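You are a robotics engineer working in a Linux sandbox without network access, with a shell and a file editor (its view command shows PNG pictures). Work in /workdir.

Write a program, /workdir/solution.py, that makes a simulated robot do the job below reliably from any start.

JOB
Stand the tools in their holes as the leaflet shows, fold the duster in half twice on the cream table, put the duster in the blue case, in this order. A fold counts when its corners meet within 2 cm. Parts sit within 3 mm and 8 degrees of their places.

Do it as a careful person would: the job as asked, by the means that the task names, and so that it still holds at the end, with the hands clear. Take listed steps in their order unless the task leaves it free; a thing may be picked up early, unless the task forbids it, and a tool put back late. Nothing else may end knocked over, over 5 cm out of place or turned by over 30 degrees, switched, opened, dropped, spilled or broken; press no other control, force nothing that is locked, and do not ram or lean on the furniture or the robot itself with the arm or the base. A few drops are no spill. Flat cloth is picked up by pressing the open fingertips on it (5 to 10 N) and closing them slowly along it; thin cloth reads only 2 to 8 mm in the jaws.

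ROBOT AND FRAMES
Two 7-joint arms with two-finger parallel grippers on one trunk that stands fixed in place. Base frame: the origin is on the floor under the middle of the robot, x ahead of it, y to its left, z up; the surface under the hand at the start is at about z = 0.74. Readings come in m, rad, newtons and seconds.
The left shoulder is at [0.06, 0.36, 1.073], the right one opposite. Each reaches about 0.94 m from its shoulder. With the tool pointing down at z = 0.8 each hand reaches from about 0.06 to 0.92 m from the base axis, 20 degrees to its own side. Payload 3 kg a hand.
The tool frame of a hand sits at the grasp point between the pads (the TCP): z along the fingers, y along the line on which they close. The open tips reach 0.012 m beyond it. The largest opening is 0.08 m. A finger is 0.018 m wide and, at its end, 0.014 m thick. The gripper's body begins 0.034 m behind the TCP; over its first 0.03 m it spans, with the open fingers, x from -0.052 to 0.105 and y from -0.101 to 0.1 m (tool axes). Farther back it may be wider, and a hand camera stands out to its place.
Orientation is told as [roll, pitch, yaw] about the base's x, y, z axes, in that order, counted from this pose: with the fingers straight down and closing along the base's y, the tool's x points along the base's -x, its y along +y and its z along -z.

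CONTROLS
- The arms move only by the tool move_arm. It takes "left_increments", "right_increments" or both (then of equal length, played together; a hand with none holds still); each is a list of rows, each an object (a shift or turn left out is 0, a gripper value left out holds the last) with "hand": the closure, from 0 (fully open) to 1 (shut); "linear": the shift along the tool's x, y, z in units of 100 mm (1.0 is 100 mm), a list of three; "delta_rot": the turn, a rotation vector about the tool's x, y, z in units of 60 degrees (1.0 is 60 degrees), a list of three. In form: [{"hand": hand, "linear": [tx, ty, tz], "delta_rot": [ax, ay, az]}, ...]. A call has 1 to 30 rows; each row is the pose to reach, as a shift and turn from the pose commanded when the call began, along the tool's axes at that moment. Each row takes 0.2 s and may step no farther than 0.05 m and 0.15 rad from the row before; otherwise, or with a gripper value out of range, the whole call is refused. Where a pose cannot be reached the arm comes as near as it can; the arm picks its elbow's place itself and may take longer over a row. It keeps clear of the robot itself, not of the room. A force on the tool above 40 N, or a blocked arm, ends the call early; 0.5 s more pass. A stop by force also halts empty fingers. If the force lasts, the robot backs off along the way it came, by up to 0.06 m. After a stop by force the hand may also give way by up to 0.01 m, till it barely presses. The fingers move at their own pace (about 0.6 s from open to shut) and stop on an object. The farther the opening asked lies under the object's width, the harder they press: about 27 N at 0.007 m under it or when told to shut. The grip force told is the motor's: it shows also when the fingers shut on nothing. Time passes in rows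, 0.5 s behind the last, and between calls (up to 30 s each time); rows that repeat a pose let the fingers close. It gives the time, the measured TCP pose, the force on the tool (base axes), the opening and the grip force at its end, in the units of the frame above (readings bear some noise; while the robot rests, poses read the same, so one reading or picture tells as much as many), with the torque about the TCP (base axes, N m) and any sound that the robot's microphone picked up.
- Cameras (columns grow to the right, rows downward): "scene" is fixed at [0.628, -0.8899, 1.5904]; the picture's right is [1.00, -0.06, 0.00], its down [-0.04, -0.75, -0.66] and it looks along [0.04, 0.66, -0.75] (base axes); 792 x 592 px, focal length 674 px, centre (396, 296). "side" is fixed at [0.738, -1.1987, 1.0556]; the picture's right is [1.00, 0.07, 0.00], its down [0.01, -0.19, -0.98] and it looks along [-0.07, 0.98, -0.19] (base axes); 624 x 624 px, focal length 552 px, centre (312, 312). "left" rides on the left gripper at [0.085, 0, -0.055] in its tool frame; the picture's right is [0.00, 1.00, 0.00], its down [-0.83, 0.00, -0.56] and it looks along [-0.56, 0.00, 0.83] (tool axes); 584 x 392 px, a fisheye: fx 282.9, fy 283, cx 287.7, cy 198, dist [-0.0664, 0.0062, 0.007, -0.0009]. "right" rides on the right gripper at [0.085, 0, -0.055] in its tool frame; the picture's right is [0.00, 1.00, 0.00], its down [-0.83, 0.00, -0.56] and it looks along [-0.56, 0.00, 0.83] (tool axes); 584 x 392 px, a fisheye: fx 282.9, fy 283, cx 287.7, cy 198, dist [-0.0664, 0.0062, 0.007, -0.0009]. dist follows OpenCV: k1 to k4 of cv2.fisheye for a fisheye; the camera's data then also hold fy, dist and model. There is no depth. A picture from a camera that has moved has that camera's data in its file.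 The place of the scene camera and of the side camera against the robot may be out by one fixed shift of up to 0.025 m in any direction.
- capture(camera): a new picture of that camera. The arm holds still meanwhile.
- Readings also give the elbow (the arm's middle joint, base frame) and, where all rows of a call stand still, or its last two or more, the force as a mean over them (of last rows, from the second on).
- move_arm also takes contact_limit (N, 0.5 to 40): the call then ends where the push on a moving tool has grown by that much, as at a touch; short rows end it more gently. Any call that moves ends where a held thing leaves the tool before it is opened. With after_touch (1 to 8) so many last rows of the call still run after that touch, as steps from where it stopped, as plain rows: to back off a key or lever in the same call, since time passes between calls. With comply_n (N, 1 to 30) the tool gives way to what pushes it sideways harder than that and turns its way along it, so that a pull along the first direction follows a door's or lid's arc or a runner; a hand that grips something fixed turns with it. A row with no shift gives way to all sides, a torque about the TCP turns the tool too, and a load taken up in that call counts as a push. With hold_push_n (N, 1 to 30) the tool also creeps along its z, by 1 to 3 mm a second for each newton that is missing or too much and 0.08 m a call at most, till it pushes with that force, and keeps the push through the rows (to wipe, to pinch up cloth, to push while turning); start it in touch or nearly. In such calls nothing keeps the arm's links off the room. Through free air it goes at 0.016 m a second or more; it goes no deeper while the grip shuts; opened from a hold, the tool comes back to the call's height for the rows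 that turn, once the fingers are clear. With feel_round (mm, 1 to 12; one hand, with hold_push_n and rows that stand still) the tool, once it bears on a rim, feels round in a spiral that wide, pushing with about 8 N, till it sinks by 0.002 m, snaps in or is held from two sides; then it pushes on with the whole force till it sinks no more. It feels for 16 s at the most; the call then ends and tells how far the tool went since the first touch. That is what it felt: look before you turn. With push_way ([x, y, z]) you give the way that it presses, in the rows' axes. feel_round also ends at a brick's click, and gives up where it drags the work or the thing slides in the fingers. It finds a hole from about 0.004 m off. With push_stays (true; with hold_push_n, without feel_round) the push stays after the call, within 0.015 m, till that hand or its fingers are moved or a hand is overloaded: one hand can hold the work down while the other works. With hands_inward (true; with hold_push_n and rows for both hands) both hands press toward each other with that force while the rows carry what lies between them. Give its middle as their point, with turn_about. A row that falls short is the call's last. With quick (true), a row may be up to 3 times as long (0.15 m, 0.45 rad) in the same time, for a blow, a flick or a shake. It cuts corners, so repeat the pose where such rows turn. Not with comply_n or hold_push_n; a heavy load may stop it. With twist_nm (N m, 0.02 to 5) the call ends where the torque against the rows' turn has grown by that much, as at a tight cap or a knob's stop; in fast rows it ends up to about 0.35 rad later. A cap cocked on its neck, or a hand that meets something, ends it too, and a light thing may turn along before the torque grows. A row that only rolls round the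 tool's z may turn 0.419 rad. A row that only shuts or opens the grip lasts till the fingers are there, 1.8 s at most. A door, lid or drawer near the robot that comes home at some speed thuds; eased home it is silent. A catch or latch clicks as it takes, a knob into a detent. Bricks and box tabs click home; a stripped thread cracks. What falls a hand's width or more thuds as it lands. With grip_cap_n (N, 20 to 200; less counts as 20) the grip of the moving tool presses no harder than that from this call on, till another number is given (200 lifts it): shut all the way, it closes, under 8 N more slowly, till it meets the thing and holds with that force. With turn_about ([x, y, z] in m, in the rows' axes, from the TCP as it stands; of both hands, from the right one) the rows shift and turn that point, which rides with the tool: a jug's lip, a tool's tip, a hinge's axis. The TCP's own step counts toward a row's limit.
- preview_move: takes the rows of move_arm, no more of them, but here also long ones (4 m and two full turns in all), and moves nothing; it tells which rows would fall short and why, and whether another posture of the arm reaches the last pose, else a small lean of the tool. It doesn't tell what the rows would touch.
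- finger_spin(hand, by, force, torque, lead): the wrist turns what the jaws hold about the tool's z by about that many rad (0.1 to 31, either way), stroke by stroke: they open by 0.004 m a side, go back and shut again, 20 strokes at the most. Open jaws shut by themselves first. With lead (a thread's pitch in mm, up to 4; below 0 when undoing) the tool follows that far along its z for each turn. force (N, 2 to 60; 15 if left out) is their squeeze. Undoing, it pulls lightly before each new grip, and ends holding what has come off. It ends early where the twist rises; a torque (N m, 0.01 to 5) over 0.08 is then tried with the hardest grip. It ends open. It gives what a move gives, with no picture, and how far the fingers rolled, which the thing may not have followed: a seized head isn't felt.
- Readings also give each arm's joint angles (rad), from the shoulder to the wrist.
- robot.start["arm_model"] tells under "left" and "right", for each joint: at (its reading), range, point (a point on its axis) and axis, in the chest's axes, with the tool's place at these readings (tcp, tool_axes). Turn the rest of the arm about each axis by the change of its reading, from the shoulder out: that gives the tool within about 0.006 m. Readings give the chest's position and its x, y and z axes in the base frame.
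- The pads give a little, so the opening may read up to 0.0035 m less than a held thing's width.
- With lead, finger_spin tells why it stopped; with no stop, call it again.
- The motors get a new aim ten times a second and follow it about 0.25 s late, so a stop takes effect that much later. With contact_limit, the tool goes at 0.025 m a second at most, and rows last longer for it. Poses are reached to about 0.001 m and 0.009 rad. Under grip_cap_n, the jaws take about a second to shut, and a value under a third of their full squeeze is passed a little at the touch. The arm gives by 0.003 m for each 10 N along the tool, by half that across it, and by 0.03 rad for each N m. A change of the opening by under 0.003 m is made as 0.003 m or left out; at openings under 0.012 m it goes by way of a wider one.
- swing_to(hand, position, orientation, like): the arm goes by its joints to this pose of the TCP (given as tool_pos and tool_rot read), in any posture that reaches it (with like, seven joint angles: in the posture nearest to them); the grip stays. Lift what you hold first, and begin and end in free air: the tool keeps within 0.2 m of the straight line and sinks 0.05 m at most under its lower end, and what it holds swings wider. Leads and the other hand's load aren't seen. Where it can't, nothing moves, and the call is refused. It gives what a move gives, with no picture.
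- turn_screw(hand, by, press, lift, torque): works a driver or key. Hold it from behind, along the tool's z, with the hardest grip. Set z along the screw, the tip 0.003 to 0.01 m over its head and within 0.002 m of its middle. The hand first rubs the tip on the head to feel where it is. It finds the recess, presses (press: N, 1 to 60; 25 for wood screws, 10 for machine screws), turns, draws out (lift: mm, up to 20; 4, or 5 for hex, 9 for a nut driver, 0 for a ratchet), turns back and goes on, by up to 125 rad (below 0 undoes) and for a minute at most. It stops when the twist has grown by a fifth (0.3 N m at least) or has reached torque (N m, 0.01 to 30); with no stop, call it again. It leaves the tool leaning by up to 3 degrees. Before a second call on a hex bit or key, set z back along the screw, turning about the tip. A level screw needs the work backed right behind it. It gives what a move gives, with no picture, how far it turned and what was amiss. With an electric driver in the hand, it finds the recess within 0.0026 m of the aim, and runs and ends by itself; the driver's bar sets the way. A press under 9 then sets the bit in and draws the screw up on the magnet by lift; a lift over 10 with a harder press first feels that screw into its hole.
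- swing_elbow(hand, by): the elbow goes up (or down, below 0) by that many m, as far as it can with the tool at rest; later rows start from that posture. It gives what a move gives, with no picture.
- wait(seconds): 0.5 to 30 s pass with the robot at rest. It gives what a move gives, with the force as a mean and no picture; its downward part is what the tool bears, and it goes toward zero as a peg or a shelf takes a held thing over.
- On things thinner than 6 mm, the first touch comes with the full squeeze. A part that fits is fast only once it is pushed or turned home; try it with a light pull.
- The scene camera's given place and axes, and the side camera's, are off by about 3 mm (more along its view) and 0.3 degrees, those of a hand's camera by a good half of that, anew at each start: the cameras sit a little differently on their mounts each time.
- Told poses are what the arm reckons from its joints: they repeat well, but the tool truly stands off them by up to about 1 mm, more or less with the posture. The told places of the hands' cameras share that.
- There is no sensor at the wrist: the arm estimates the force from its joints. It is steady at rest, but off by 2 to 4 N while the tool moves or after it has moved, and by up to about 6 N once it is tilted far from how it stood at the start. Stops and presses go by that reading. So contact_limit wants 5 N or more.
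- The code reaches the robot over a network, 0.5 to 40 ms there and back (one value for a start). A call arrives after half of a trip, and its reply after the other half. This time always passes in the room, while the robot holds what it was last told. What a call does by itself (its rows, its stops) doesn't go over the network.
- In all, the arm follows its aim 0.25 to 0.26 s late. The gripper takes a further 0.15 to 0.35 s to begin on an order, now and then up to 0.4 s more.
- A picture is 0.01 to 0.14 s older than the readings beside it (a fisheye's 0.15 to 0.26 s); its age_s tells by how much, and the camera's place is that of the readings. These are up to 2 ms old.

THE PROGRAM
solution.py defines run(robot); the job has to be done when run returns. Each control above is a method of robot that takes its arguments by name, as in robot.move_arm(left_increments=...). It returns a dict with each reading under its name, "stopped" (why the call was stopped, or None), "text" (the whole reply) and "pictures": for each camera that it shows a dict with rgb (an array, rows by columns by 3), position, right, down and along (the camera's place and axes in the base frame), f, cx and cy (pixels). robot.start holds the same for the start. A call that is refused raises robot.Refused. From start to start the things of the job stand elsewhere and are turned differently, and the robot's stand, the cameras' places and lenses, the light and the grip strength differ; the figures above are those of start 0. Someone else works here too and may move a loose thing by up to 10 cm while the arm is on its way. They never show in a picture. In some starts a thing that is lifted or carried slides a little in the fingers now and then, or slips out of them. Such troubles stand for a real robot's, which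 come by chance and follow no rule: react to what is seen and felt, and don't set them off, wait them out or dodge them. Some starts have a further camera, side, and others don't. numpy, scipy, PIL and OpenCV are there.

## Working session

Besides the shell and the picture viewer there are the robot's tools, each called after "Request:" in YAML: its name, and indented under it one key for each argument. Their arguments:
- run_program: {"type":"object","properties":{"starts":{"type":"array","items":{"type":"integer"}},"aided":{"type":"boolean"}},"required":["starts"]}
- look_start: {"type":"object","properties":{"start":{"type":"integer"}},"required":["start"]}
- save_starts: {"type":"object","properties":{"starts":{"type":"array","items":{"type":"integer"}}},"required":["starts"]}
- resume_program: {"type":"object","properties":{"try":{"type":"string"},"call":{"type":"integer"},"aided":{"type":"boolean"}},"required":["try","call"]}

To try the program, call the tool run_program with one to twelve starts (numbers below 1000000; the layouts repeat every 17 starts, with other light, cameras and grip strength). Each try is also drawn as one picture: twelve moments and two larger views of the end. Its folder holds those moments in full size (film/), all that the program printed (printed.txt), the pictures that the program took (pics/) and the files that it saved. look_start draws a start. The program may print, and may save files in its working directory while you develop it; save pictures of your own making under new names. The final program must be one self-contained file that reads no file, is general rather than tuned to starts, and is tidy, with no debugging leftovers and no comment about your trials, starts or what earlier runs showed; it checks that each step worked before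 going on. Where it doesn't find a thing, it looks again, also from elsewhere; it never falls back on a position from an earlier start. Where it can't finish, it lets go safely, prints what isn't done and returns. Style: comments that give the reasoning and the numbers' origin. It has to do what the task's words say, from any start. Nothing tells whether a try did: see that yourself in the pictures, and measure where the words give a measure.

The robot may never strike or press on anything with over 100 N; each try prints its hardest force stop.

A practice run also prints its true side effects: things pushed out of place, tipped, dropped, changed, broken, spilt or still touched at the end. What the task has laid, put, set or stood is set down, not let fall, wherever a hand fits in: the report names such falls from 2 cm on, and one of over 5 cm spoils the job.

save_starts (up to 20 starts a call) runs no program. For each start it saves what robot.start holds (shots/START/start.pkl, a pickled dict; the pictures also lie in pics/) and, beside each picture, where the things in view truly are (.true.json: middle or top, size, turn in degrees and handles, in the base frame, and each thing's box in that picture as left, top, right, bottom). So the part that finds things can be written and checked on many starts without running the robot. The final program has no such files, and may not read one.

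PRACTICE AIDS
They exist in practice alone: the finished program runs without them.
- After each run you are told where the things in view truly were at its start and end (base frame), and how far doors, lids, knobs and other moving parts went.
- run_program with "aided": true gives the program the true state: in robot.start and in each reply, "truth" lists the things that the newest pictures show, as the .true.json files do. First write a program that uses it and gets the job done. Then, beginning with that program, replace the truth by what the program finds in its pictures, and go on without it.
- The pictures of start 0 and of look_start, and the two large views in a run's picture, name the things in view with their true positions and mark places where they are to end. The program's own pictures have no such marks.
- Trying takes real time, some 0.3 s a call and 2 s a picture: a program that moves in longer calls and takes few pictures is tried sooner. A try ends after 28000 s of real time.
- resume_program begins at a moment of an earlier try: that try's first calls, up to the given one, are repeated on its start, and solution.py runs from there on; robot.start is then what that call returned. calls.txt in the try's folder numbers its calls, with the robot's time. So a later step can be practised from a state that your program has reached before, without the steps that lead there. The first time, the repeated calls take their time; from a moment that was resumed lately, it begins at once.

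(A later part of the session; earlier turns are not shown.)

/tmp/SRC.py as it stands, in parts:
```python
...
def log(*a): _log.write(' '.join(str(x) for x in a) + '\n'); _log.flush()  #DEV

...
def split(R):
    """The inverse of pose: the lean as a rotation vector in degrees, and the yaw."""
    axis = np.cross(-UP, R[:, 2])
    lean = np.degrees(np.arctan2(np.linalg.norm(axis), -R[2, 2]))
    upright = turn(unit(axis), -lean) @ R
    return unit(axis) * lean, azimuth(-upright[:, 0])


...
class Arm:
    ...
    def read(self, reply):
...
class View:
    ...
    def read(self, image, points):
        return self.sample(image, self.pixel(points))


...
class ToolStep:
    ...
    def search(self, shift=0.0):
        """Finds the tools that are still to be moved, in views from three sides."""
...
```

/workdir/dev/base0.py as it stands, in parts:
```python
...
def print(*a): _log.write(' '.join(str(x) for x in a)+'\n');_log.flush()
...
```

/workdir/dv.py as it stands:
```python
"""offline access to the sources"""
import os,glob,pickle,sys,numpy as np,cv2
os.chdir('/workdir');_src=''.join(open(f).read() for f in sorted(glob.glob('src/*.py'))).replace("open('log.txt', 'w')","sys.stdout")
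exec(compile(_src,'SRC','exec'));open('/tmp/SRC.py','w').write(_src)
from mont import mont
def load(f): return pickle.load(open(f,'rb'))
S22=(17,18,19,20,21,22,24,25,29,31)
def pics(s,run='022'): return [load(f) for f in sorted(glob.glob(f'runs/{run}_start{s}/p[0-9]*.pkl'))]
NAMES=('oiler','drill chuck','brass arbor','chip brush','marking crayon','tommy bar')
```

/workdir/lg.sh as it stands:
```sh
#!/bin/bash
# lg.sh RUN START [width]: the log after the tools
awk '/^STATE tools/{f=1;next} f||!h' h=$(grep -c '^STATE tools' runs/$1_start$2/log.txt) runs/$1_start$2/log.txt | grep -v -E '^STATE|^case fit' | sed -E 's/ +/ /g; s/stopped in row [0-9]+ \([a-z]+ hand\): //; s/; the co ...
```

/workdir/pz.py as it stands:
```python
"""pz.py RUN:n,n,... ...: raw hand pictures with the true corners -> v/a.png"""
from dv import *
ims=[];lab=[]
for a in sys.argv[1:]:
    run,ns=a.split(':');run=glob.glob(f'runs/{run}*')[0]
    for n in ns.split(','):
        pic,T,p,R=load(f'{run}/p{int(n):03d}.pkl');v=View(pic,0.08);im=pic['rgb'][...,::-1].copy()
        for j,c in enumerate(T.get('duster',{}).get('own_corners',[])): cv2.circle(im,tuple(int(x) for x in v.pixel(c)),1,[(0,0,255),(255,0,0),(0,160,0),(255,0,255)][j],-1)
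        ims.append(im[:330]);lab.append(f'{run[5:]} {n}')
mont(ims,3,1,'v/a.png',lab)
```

```bash
cd /workdir; cat > sm.sh <<'E'
#!/bin/bash
# sm.sh RUN START...: one line per round
r=$1; shift; for s in "$@"; do echo "== $s"; ./lg.sh $r $s 330 | grep -E 'ROUND|SETBACK|RESULT|^edge|look area|scoop2' | grep -v -E 'RESULT (far|near)' | sed -E 's/RESULT (\w+) (p[0-9]+) t [0-9]+ \[\[.*\]\] /\1 \2 /; s/box \[[^]]*\] //; s/\[\[.*//; s/\[[0-9]+ (p[0-9]+)\] look area/\1/; s/\[[0-9]+ p[0-9]+\] scoop2 \S+/roll/; s/edge \[.*\] /e /; s/SETBACK the/!/; s/ROUND/@/; s/(hand|arm) does not hold the duster/lost/; s/\. / /g; s/\.\]/]/g' | tr '\n' ' ' | tr '@' '\n' | sed 's/  */ /g' | uniq -f2 | head -${N:-30}; echo; done
E
./sm.sh 068 102 103 104 105 107 108 110 115 118; ./lg.sh 068 111 | tail -32
```

```text
== 102
p29 0.19 ! right arm did not get where it should p30 0.10 p31 0.25 p33 0.12 p34 0.15 
 385 p37 0.05 p38 0.15 
 414 p39 0.22 p40 0.20 e False 0.191 
 471 p41 0.28 e False 0.188 
 535 p42 0.50 e False 0.270 
 587 p43 0.47 e False 0.235 
 657 p44 0.99 p45 0.51 fold1 p45 [309 156] fill 0.91 pairs [ 4 11] landed p49 max 22 xy 17 p50 0.25 fold2 p50 [154 154] fill 0.90 max 9 xy 8 roll -65 p52 0.25 case p52 [150 155] fill 0.93 max 9 xy 7 p54 0.25 home p54 [151 148] fill 0.94 max 10 xy 8 

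== 103
p29 0.19 p31 0.15 p32 0.15 
 303 p34 0.07 p35 0.15 
 329 p36 0.17 p37 0.15 
 362 p38 0.23 e False 0.194 
 407 p39 0.78 e False 0.186 ! right arm did not get where it should 
 446 p40 0.78 e False 0.272 stuck 
 505 p41 0.71 e True 0.296 
 550 p42 1.01 p43 0.53 fold1 p43 [316 156] fill 0.92 pairs [12 20] 
 614 p46 0.52 e False 0.290 
 667 p47 0.99 p48 0.52 fold1 p48 [312 156] fill 0.91 pairs [18 19] landed p52 max 32 xy 24 p53 0.24 fold2 p53 [148 154] fill 0.92 max 31 xy 23 roll -65 p55 0.26 case p55 [156 150] fill 0.96 max 38 xy 33 p57 0.26 home p57 [150 156] fill 0.94 max 40 xy 34 

== 104
p29 0.20 p31 0.15 p32 0.16 
 308 p34 0.08 p35 0.16 
 334 p36 0.15 p37 0.15 
 367 p38 0.30 e False 0.249 
 413 p39 0.42 e False 0.224 
 470 p40 0.84 e False 0.236 
 526 p41 0.85 e False 0.283 stuck 
 583 p42 0.79 e True 0.290 
 641 p43 1.00 p44 0.52 fold1 p44 [306 157] fill 0.92 pairs [ 8 13] landed p48 max 27 xy 21 p49 0.24 fold2 p49 [144 152] fill 0.96 max 27 xy 20 roll -65 p51 0.25 case p51 [150 151] fill 0.93 max 34 xy 28 p53 0.25 home p53 [150 153] fill 0.92 max 34 xy 29 

== 105
p29 0.29 p31 0.19 p32 0.17 
 317 p34 0.07 p35 0.17 
 342 p36 0.23 p37 0.21 
 377 p38 0.26 e False 0.222 
 437 p39 0.71 e False 0.187 
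 493 p40 0.75 e False 0.288 stuck 
 548 p41 0.98 p42 0.51 fold1 p42 [304 155] fill 0.92 pairs [11 18] landed p45 max 23 xy 22 p46 0.26 fold2 p46 [158 162] fill 0.87 max 22 xy 21 
 656 p47 0.27 e False 0.189 
 718 p48 0.43 e False 0.271 
 782 p49 0.59 e False 0.242 
 841 p50 0.97 e False 0.214 ! right arm did not get where it should 
 882 p51 0.98 e False 0.239 
 939 p52 0.99 p53 0.52 fold1 p53 [308 157] fill 0.91 pairs [4 9] landed p56 max 37 xy 37 p57 0.25 fold2 p57 [160 151] fill 0.88 max 37 xy 37 
 1062 p58 0.25 e False 0.185 
 1121 p59 0.25 
 1153 p60 0.34 e False 0.219 
 1209 p61 0.59 e False 0.242 
 1276 p62 0.94 p63 0.50 fold1 p63 [310 160] fill 0.87 pairs [ 4 24] 
 1351 p65 0.50 e False 0.294 
 1414 p66 0.99 p67 0.52 fold1 p67 [310 157] fill 0.92 pairs [ 7 10] landed p71 pairs [ 9 88] p72 0.16 fold2 p72 [144 142] fill 0.69 pairs [ 9 89] 

== 107
p29 0.19 p31 0.15 p32 0.14 
 284 p34 0.06 p35 0.14 
 314 p36 0.20 p37 0.19 
 340 p38 0.35 e False 0.220 
 394 p39 0.51 e False 0.262 
 462 p40 0.96 p41 0.50 fold1 p41 [299 159] fill 0.91 pairs [ 7 14] landed p45 max 16 xy 16 p46 0.25 fold2 p46 [148 160] fill 0.92 max 16 xy 16 roll -65 p48 0.26 case p48 [154 150] fill 0.95 max 24 xy 24 p50 0.26 home p50 [157 153] fill 0.92 max 25 xy 24 

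== 108
p29 0.19 p31 0.19 p32 0.20 
 318 p35 0.10 p36 0.20 
 349 p37 0.20 p38 0.19 
 385 p39 0.25 e False 0.257 
 438 p40 0.98 p41 0.49 fold1 p41 [308 154] fill 0.88 pairs [6 9] landed p44 max 19 xy 13 p45 0.24 fold2 p45 [147 154] fill 0.92 max 18 xy 13 roll -42 p47 0.26 case p47 [153 159] fill 0.92 max 28 xy 25 p49 0.26 home p49 [157 156] fill 0.93 max 27 xy 25 

== 110
p29 0.31 p31 0.16 p32 0.16 
 350 p36 0.06 p37 0.15 
 383 p38 0.29 e False 0.220 
 441 p39 0.54 e False 0.212 
 490 p40 0.75 e False 0.275 
 553 p41 0.71 e True 0.290 
 603 p42 0.97 p43 0.52 fold1 p43 [312 156] fill 0.92 pairs [13 17] landed p47 pairs [ 23 111] p48 0.18 fold2 p48 [148 138] fill 0.74 pairs [ 21 111] 
 715 p49 0.17 p50 0.21 
 749 p51 0.25 e False 0.256 
 804 p52 0.89 e True 0.292 
 859 p53 0.99 p54 0.52 fold1 p54 [304 157] fill 0.93 pairs [3 6] landed p57 max 19 xy 5 p58 0.25 fold2 p58 [152 154] fill 0.92 max 16 xy 5 roll -42 p60 0.25 case p60 [150 151] fill 0.95 max 16 xy 6 ! case could not be slid to its place p69 0.25 home p69 [151 150] fill 0.94 max 16 xy 6 

== 115
p29 0.30 p31 0.22 p32 0.21 
 351 p34 0.07 p35 0.20 
 382 p36 0.19 e False 0.191 
 433 p37 0.35 e False 0.224 
 478 p38 0.82 e False 0.270 
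 539 p39 0.89 p40 0.52 fold1 p40 [304 157] fill 0.93 pairs [4 5] landed p43 max 9 xy 8 p44 0.26 fold2 p44 [156 157] fill 0.92 max 9 xy 8 roll -42 p46 0.25 case p46 [151 149] fill 0.96 max 10 xy 9 p48 0.25 home p48 [150 152] fill 0.94 max 11 xy 11 

== 118
p29 0.34 p31 0.23 p32 0.20 
 299 p35 0.07 p36 0.20 
 327 p37 0.24 p38 0.22 e False 0.187 
 387 p39 0.27 e False 0.186 
 443 p40 0.21 e False 0.187 
 498 p41 0.25 e False 0.210 
 558 p42 0.36 e False 0.206 
 619 p43 0.65 e False 0.250 ! right lost 
 676 p44 0.63 e False 0.242 
 738 p45 0.54 e False 0.256 
 792 p46 0.94 p47 0.51 fold1 p47 [303 160] fill 0.90 pairs [1 8] landed p51 max 13 xy 7 p52 0.25 fold2 p52 [146 162] fill 0.89 max 11 xy 7 roll -50 p54 0.21 case p54 [155 144] fill 0.82 max 20 xy 18 ! case could not be slid to its place p61 0.21 home p61 [145 155] fill 0.81 max 21 xy 19 

[266 p31] look area 0.16 [[153, 526, 6], [165, 496, 1], [195, 425, 1], [112, 458, 17]] w 0.0801 0.0801 elb 1.38 1.36
[270 p32] look area 0.15 [[153, 526, 6], [165, 496, 1], [195, 425, 1], [112, 458, 17]] w 0.0801 0.0801 elb 1.38 1.23
slide plan (-0.0935, -0.03, 0, 0, 21, 21)
wall 0.0038 [-0.7 1.2 -0.1]
lag 8.94901806532924 -5.31821705894788
slid 0.0095 [0.1 3.1 0.1] [-0.0006 0.0004 -0.001 ]
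case at [0.4501 0.1644] 8.993666102823227 expected [0.455 0.15 ] 289 s
slide plan (-0.0935, -0.03, 0, 0, 3, 3)
wall 0.0038 [-1.9 2.4 0.4]
lag 7.983556145555409 -8.99366610282317
slid 0.0088 [-0.8 3.5 0.2] [-0.0003 0.0006 -0.0004]
case at [0.4505 0.1647] 8.393087611849069 expected [0.455 0.15 ] 303 s
slide plan (-0.0935, -0.03, 0, 0, 3, 3)
wall 0.0038 [-3. 0.8 1.5]
lag 7.983556145555409 -8.393087611849012
slid 0.0088 [-0.2 2.5 1.1] [0.0005 0.0001 0.0001]
case at [0.4511 0.1646] 8.213915425244522 expected [0.455 0.15 ] 317 s
slide plan (-0.0935, -0.03, 0, 0, 3, 3)
wall 0.0038 [-2.8 1.8 0.8]
lag 7.983556145555409 -8.21391542524458
slid 0.0088 [0. 2.5 0.1] [ 0.0004 -0.0004 -0.0005]
case at [0.4515 0.1639] 7.824119415444784 expected [0.455 0.15 ] 331 s
slide plan (-0.0935, -0.03, 0, 0, 3, 3)
wall 0.0038 [-1.9 2.8 1. ]
lag 7.983556145555409 -7.824119415444727
slid 0.0088 [2.7 1.1 4.3] [0.0016 0. 0.0009]
case at [0.452 0.1641] 8.02509405015212 expected [0.455 0.15 ] 345 s
slide plan (-0.0935, -0.03, 0, 0, 3, 3)
wall 0.0038 [1.9 0.2 0.3]
lag 6.699765177760187 -8.025094050152177
slid 0.008 [0.6 3.8 0.5] [ 0. 0.001 -0.0005]
case at [0.4511 0.1626] 7.045511526729342 expected [0.455 0.15 ] 359 s
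```

```bash
cd /workdir; for s in 102 103 104 105 107 108 110 115 118; do echo == $s; ./lg.sh 068 $s 330 | grep -E 'RESULT (fold|landed|case)|far end|look area (0\.[89]|1\.)' | sed -E 's/RESULT //; s/ t [0-9]+//; s/ w 0.*//; s/box.*//; s/([0-9]\.[0-9]{3})[0-9]+/\1/g' | grep -B1 -E '^(fold|landed|case)|far end' | grep -v '^--'; done
```

```text
== 102
[662 p44] look area 0.99 [[316, 38, 1], [27, 7, 1], [3, 300, 1], [265, 316, 3]]
fold1 p45 [[-15, 108, -2], [-14, 110, 1], [268, 98, 14], [277, 94, 18]] 
[749 p48] far end 0.133 0.092 -0.141 -0.018 [[124, 94, 18], [50, 125, 80], [27, 109, 91], [115, 99, 14]]
landed p49 [[115, 98, 12], [124, 95, 19], [132, 95, 25], [127, 94, 25]] max 22 xy 17
fold2 p50 [[128, 94, 6], [126, 92, 7], [134, 92, 11], [131, 91, 12]] 
case p52 [[377, 201, 7], [378, 202, 9], [373, 207, 13], [375, 207, 14]] 
== 103
[555 p42] look area 1.01 [[330, 26, 6], [306, 321, 1], [20, 305, 5], [36, 11, 2]]
fold1 p43 [[0, 90, 4], [-11, 94, 8], [281, 94, 10], [293, 111, 11]] 
[672 p47] look area 0.99 [[311, 318, 1], [308, 26, 12], [16, 28, 4], [34, 305, 16]]
fold1 p48 [[-11, 94, 0], [-23, 107, 7], [283, 94, 1], [271, 90, 13]] 
[750 p51] far end 0.131 0.083 -0.141 -0.022 [[129, 81, 1], [116, 79, 14], [25, 107, 101], [-1, 102, 88]]
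landed p52 [[130, 81, 1], [126, 92, 6], [117, 79, 12], [107, 87, 22]] max 32 xy 24
fold2 p53 [[130, 81, 1], [127, 91, 6], [117, 79, 11], [108, 87, 22]] 
case p55 [[367, 202, 6], [382, 193, 13], [382, 205, 16], [399, 198, 26]] 
== 104
[646 p43] look area 1.00 [[1, 24, 2], [296, 11, 1], [308, 305, 4], [33, 307, 11]]
fold1 p44 [[-5, 94, -6], [-13, 94, 4], [287, 96, 1], [280, 93, 2]] 
[723 p47] far end 0.133 0.087 -0.141 -0.016 [[48, 110, 83], [125, 86, 2], [132, 89, 1], [19, 97, 75]]
landed p48 [[132, 89, 1], [127, 86, 2], [133, 87, 3], [112, 90, 19]] max 27 xy 21
fold2 p49 [[132, 89, 1], [127, 86, 2], [133, 87, 3], [113, 88, 20]] 
case p51 [[367, 180, 5], [369, 183, 6], [368, 185, 7], [395, 186, 23]] 
== 105
[553 p41] look area 0.98 [[30, 311, 17], [306, 304, 18], [306, 27, 6], [17, 34, 1]]
fold1 p42 [[-4, 95, -2], [-7, 113, 2], [290, 112, 1], [285, 107, 9]] 
[638 p44] far end 0.131 0.093 -0.141 -0.010 [[4, 100, 86], [131, 95, 1], [125, 93, 11], [18, 113, 93]]
landed p45 [[131, 95, 1], [127, 93, 5], [138, 111, 12], [128, 95, 19]] max 23 xy 22
fold2 p46 [[131, 95, 1], [127, 93, 5], [139, 110, 11], [128, 95, 18]] 
[943 p52] look area 0.99 [[309, 307, 1], [29, 308, 1], [23, 12, 4], [311, 10, 4]]
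fold1 p53 [[-10, 106, 3], [-13, 107, 5], [288, 110, 7], [279, 107, 8]] 
[1044 p55] far end 0.131 0.101 -0.141 -0.014 [[131, 107, 8], [29, 112, 84], [37, 110, 95], [109, 99, 6]]
landed p56 [[109, 99, 5], [145, 110, 6], [131, 106, 7], [122, 103, 11]] max 37 xy 37
fold2 p57 [[109, 99, 5], [145, 110, 6], [131, 106, 7], [122, 103, 10]] 
[1281 p62] look area 0.94 [[280, 10, 1], [283, 307, 1], [10, 319, 3], [0, 33, 17]]
fold1 p63 [[-14, 92, 7], [0, 101, 24], [287, 92, 1], [283, 91, 1]] 
[1419 p66] look area 0.99 [[313, 302, 16], [320, 29, 4], [24, 19, 6], [24, 316, 1]]
fold1 p67 [[-7, 109, 12], [-13, 110, 14], [290, 109, 1], [281, 106, 6]] 
[1517 p69] far end 0.199 0.145 -0.141 -0.018 [[205, 170, 1], [117, 100, 8], [20, 111, 103], [-32, 71, -32]]
[1525 p70] far end 0.119 0.145 -0.209 -0.018 [[125, 165, 1], [19, 98, 18], [21, 111, 103], [-45, 78, -87]]
landed p71 [[-8, 103, -66], [22, 101, 17], [125, 165, 1], [126, 156, 1]] pairs [ 9. 88.]
fold2 p72 [[-7, 104, -67], [22, 101, 17], [125, 165, 1], [126, 156, 1]] 
== 107
[466 p40] look area 0.96 [[296, 329, 13], [330, 52, 4], [40, 9, 1], [15, 304, 1]]
fold1 p41 [[-12, 110, 1], [-7, 105, 2], [284, 98, 1], [283, 110, 6]] 
[558 p44] far end 0.129 0.085 -0.141 -0.010 [[126, 86, 1], [125, 98, 6], [35, 110, 86], [22, 110, 92]]
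landed p45 [[126, 86, 1], [122, 83, 3], [127, 98, 4], [121, 85, 7]] max 16 xy 16
fold2 p46 [[126, 86, 1], [122, 83, 3], [127, 98, 5], [122, 84, 7]] 
case p48 [[377, 195, 6], [386, 199, 7], [370, 181, 11], [388, 196, 11]] 
== 108
[443 p40] look area 0.98 [[291, 325, 8], [16, 304, 8], [24, 13, 1], [318, 39, 3]]
fold1 p41 [[-8, 107, -3], [-13, 107, 0], [286, 113, 1], [281, 110, 8]] 
[543 p43] far end 0.133 0.093 -0.141 -0.014 [[131, 94, 1], [12, 107, 89], [41, 114, 83], [126, 92, 8]]
landed p44 [[133, 94, 1], [126, 92, 8], [133, 98, 9], [121, 93, 16]] max 19 xy 13
fold2 p45 [[133, 94, 1], [126, 92, 7], [133, 98, 9], [122, 92, 15]] 
case p47 [[363, 190, 8], [368, 192, 13], [380, 195, 15], [386, 199, 20]] 
== 110
[608 p42] look area 0.97 [[307, 300, 22], [19, 307, 1], [28, 12, 6], [322, 32, 1]]
fold1 p43 [[-19, 106, 5], [-9, 92, 6], [287, 96, 1], [276, 92, 7]] 
[688 p45] far end 0.213 0.113 -0.141 -0.018 [[220, 142, 1], [-22, 83, -19], [8, 108, 103], [110, 63, 1]]
[697 p46] far end 0.125 0.115 -0.223 -0.018 [[131, 139, 1], [-34, 71, -83], [7, 108, 102], [15, 61, 18]]
landed p47 [[-61, 81, -55], [25, 67, 14], [131, 140, 1], [126, 140, 23]] pairs [ 23. 111.]
fold2 p48 [[-61, 81, -55], [25, 67, 14], [131, 140, 1], [128, 140, 22]] 
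[864 p53] look area 0.99 [[301, 9, 1], [6, 31, 4], [20, 308, 19], [307, 307, 1]]
fold1 p54 [[-12, 91, 1], [-7, 95, 3], [287, 97, 1], [289, 94, 2]] 
[941 p56] far end 0.131 0.085 -0.141 -0.012 [[130, 85, 2], [10, 94, 89], [4, 92, 90], [130, 87, 1]]
landed p57 [[130, 87, 1], [131, 85, 2], [132, 90, 18], [129, 90, 20]] max 19 xy 5
fold2 p58 [[130, 87, 1], [130, 85, 2], [132, 89, 16], [130, 90, 17]] 
case p60 [[379, 194, 5], [378, 198, 7], [379, 196, 18], [384, 198, 20]] 
== 115
[544 p39] look area 0.89 [[10, 314, 27], [296, 285, 8], [290, 38, 1], [-4, 59, 0]]
fold1 p40 [[-10, 92, 0], [-7, 91, 2], [288, 96, 1], [290, 92, 3]] 
[614 p42] far end 0.133 0.085 -0.141 -0.014 [[8, 96, 92], [132, 88, 2], [132, 85, 4], [13, 88, 92]]
landed p43 [[132, 88, 1], [137, 88, 3], [138, 83, 5], [135, 87, 6]] max 9 xy 8
fold2 p44 [[132, 88, 1], [137, 88, 3], [138, 83, 5], [136, 86, 6]] 
case p46 [[376, 186, 5], [371, 189, 7], [374, 196, 8], [376, 194, 10]] 
== 118
[797 p46] look area 0.94 [[42, 301, 30], [299, 314, 24], [339, 42, 2], [45, 29, 1]]
fold1 p47 [[-17, 110, 5], [-17, 111, 5], [275, 93, 1], [277, 92, 9]] 
[892 p50] far end 0.129 0.093 -0.141 -0.018 [[29, 108, 91], [127, 91, 1], [127, 90, 7], [32, 110, 94]]
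landed p51 [[128, 90, 1], [128, 91, 7], [127, 95, 10], [121, 92, 12]] max 13 xy 7
fold2 p52 [[128, 91, 1], [129, 90, 5], [128, 95, 9], [123, 92, 10]] 
case p54 [[369, 172, 5], [387, 174, 14], [383, 171, 14], [368, 173, 22]] 
```

```bash
cd /workdir; python pz.py 068_start103:47,49,50,52,53,55 068_start104:43,45,46,48,49,51 068_start107:40,42,43
```

```text
(no output)
```

View /workdir/v/a.png

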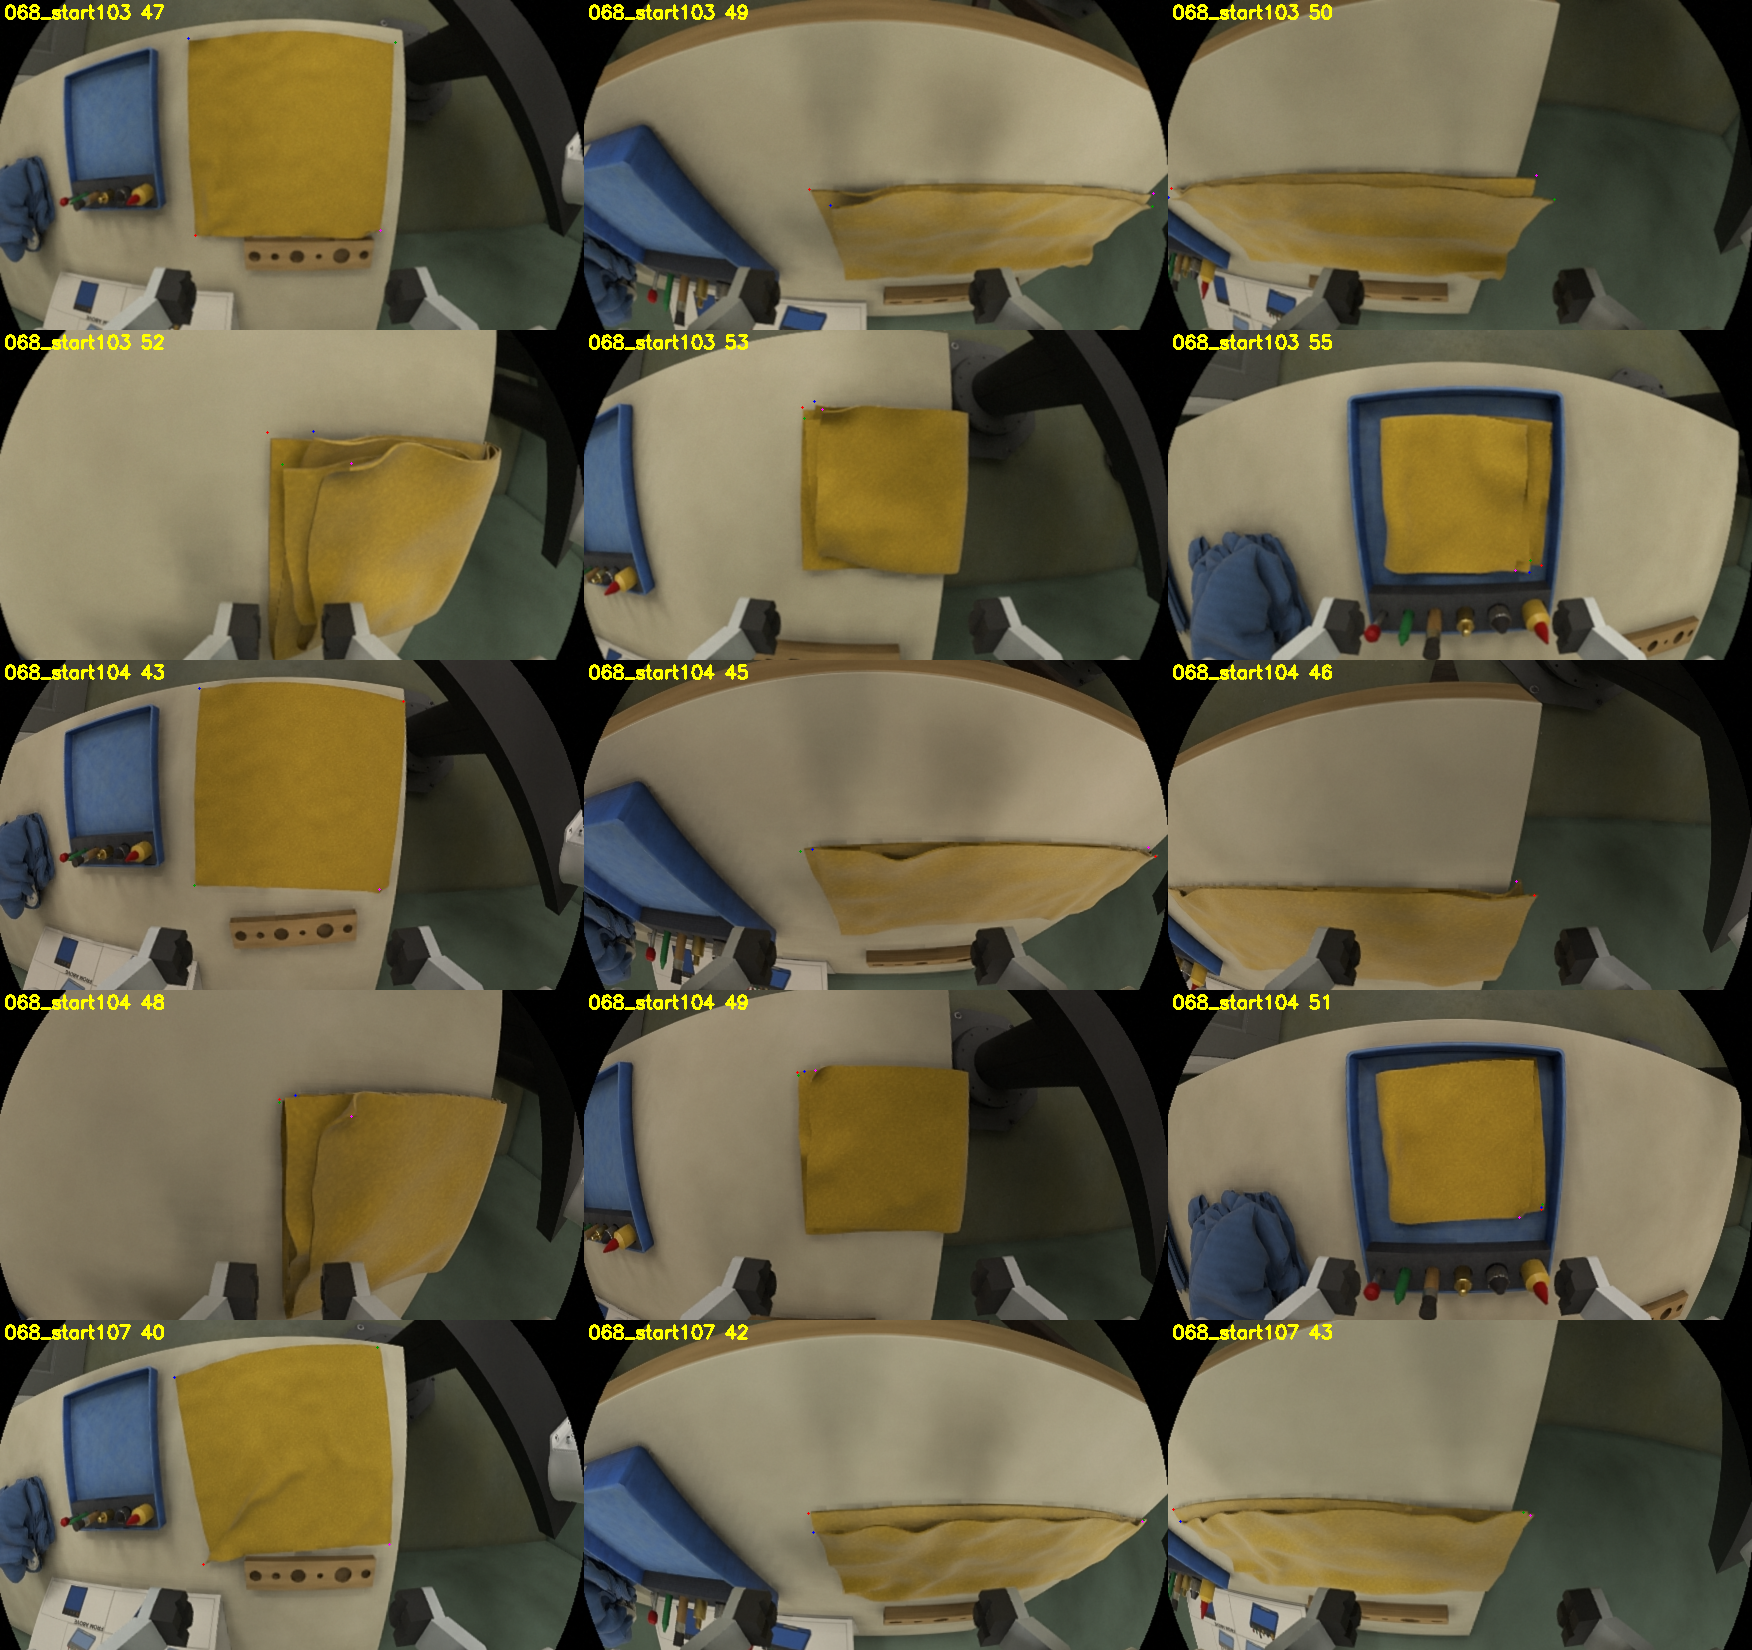

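```bash
cd /workdir; cat > mid.py <<'E'
import re,sys,numpy as np,glob
for f in sorted(glob.glob(f'runs/{sys.argv[1]}_*/log.txt')):
    L=open(f).read().split('\n');pin=[];C=None
    for l in L:
        if l.startswith('ROUND'): pin=[]
        if 'look area' in l and not pin: C=np.array(eval(re.search(r'\[\[.*\]\]',l).group()),float)
        if ' pinch ' in l: pin.append(l)
        if 'look area' in l and pin and C is not None and 0.45<float(l.split('area ')[1][:4])<0.56 and not any(x.startswith('edge') for x in L[L.index(l)-25:L.index(l)] if 0):
            D=np.array(eval(re.search(r'\[\[.*\]\]',l).group()),float);o=np.argsort(C[:,1]);fr=sorted(o[:2],key=lambda i:C[i,0]);bk=sorted(o[2:],key=lambda i:C[i,0])
            for k,s in enumerate(('left','right')):
                P=[p for p in pin if s in p];uv=np.array([float(x) for x in re.search(r'\[ ?([-\d.]+) +([-\d.]+) *\] yaw',P[0]).groups()])*1000
                b=C[bk[k],:2]-C[fr[k],:2];n=np.linalg.norm(b);w=[p.split(' w ')[1].split()[k]+'/'+re.search(r'(True|False) (\d+)',p).group(2) for p in P]
                print(f[9:17],s[0],'from front %.0f hem %.0f'%((uv-C[fr[k],:2])@b/n,n),'zf %d zb %d'%(C[fr[k],2],C[bk[k],2]),'top-bottom',(D[fr[k]]-D[bk[k]]).astype(int),'vb %d'%D[bk[k],1],w)
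            pin=[];C=None
E
python mid.py 068
```

```text
start102 l from front 146 hem 294 zf 1 zb 1 top-bottom [1 2 3] vb 108 ['0.0023/7', '0.0026/7']
start102 r from front 144 hem 283 zf 1 zb 3 top-bottom [ 9 -4  4] vb 98 ['0.0029/7']
start103 l from front 146 hem 294 zf 2 zb 5 top-bottom [11 -4 -4] vb 94 ['0.0024/7']
start103 r from front 146 hem 296 zf 6 zb 1 top-bottom [12 17  1] vb 94 ['0.0024/7']
start103 l from front 148 hem 278 zf 4 zb 16 top-bottom [-12  13   7] vb 94 ['0.0048/7']
start103 r from front 146 hem 292 zf 12 zb 1 top-bottom [-12  -4  12] vb 94 ['0.0024/7']
start104 l from front 146 hem 285 zf 2 zb 11 top-bottom [-8  0 10] vb 94 ['0.0042/7']
start104 r from front 149 hem 294 zf 1 zb 4 top-bottom [-7 -3  1] vb 96 ['0.0024/7']
start105 l from front 143 hem 277 zf 1 zb 17 top-bottom [-3 18  4] vb 95 ['0.0029/2']
start105 r from front 144 hem 277 zf 6 zb 18 top-bottom [-5 -5  8] vb 112 ['0.0023/7', '0.0026/7']
start105 l from front 148 hem 296 zf 4 zb 1 top-bottom [-3  1  2] vb 106 ['0.0023/7', '0.0033/7']
start105 r from front 146 hem 297 zf 4 zb 1 top-bottom [-9 -3  1] vb 110 ['0.0023/7', '0.0026/7']
start105 l from front 136 hem 286 zf 17 zb 3 top-bottom [14  9 17] vb 92 ['0.0027/2']
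start105 r from front 146 hem 297 zf 1 zb 1 top-bottom [4 1 0] vb 91 ['0.0029/7']
start105 l from front 145 hem 297 zf 6 zb 1 top-bottom [-6  1  2] vb 109 ['0.0023/7', '0.0039/7']
start105 r from front 146 hem 273 zf 4 zb 16 top-bottom [-9 -3  5] vb 109 ['0.0023/7', '0.0026/7']
start107 l from front 146 hem 296 zf 1 zb 1 top-bottom [ 5 -5  1] vb 110 ['0.0023/2', '0.0025/7']
start107 r from front 146 hem 279 zf 4 zb 13 top-bottom [-1 12  5] vb 98 ['0.0053/7']
start108 l from front 142 hem 291 zf 1 zb 8 top-bottom [-5  0  3] vb 107 ['0.0022/7', '0.0034/7']
start108 r from front 145 hem 287 zf 3 zb 8 top-bottom [-5 -3  7] vb 113 ['0.0022/7', '0.0026/7']
start110 l from front 144 hem 295 zf 6 zb 1 top-bottom [-10  14  -1] vb 92 ['0.0025/7']
start110 r from front 145 hem 268 zf 1 zb 22 top-bottom [-11  -4   6] vb 96 ['0.0025/7']
start110 l from front 146 hem 277 zf 4 zb 19 top-bottom [5 4 2] vb 91 ['0.0034/7']
start110 r from front 148 hem 298 zf 1 zb 1 top-bottom [ 2 -3  1] vb 97 ['0.0025/7']
start115 l from front 147 hem 255 zf 0 zb 27 top-bottom [ 3 -1  2] vb 92 ['0.0024/7']
start115 r from front 147 hem 247 zf 1 zb 8 top-bottom [ 2 -4  2] vb 96 ['0.0024/7']
start118 l from front 149 hem 272 zf 1 zb 30 top-bottom [0 1 0] vb 110 ['0.0023/7', '0.0039/7']
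start118 r from front 149 hem 275 zf 2 zb 24 top-bottom [ 2 -1  8] vb 93 ['0.0039/7']
```

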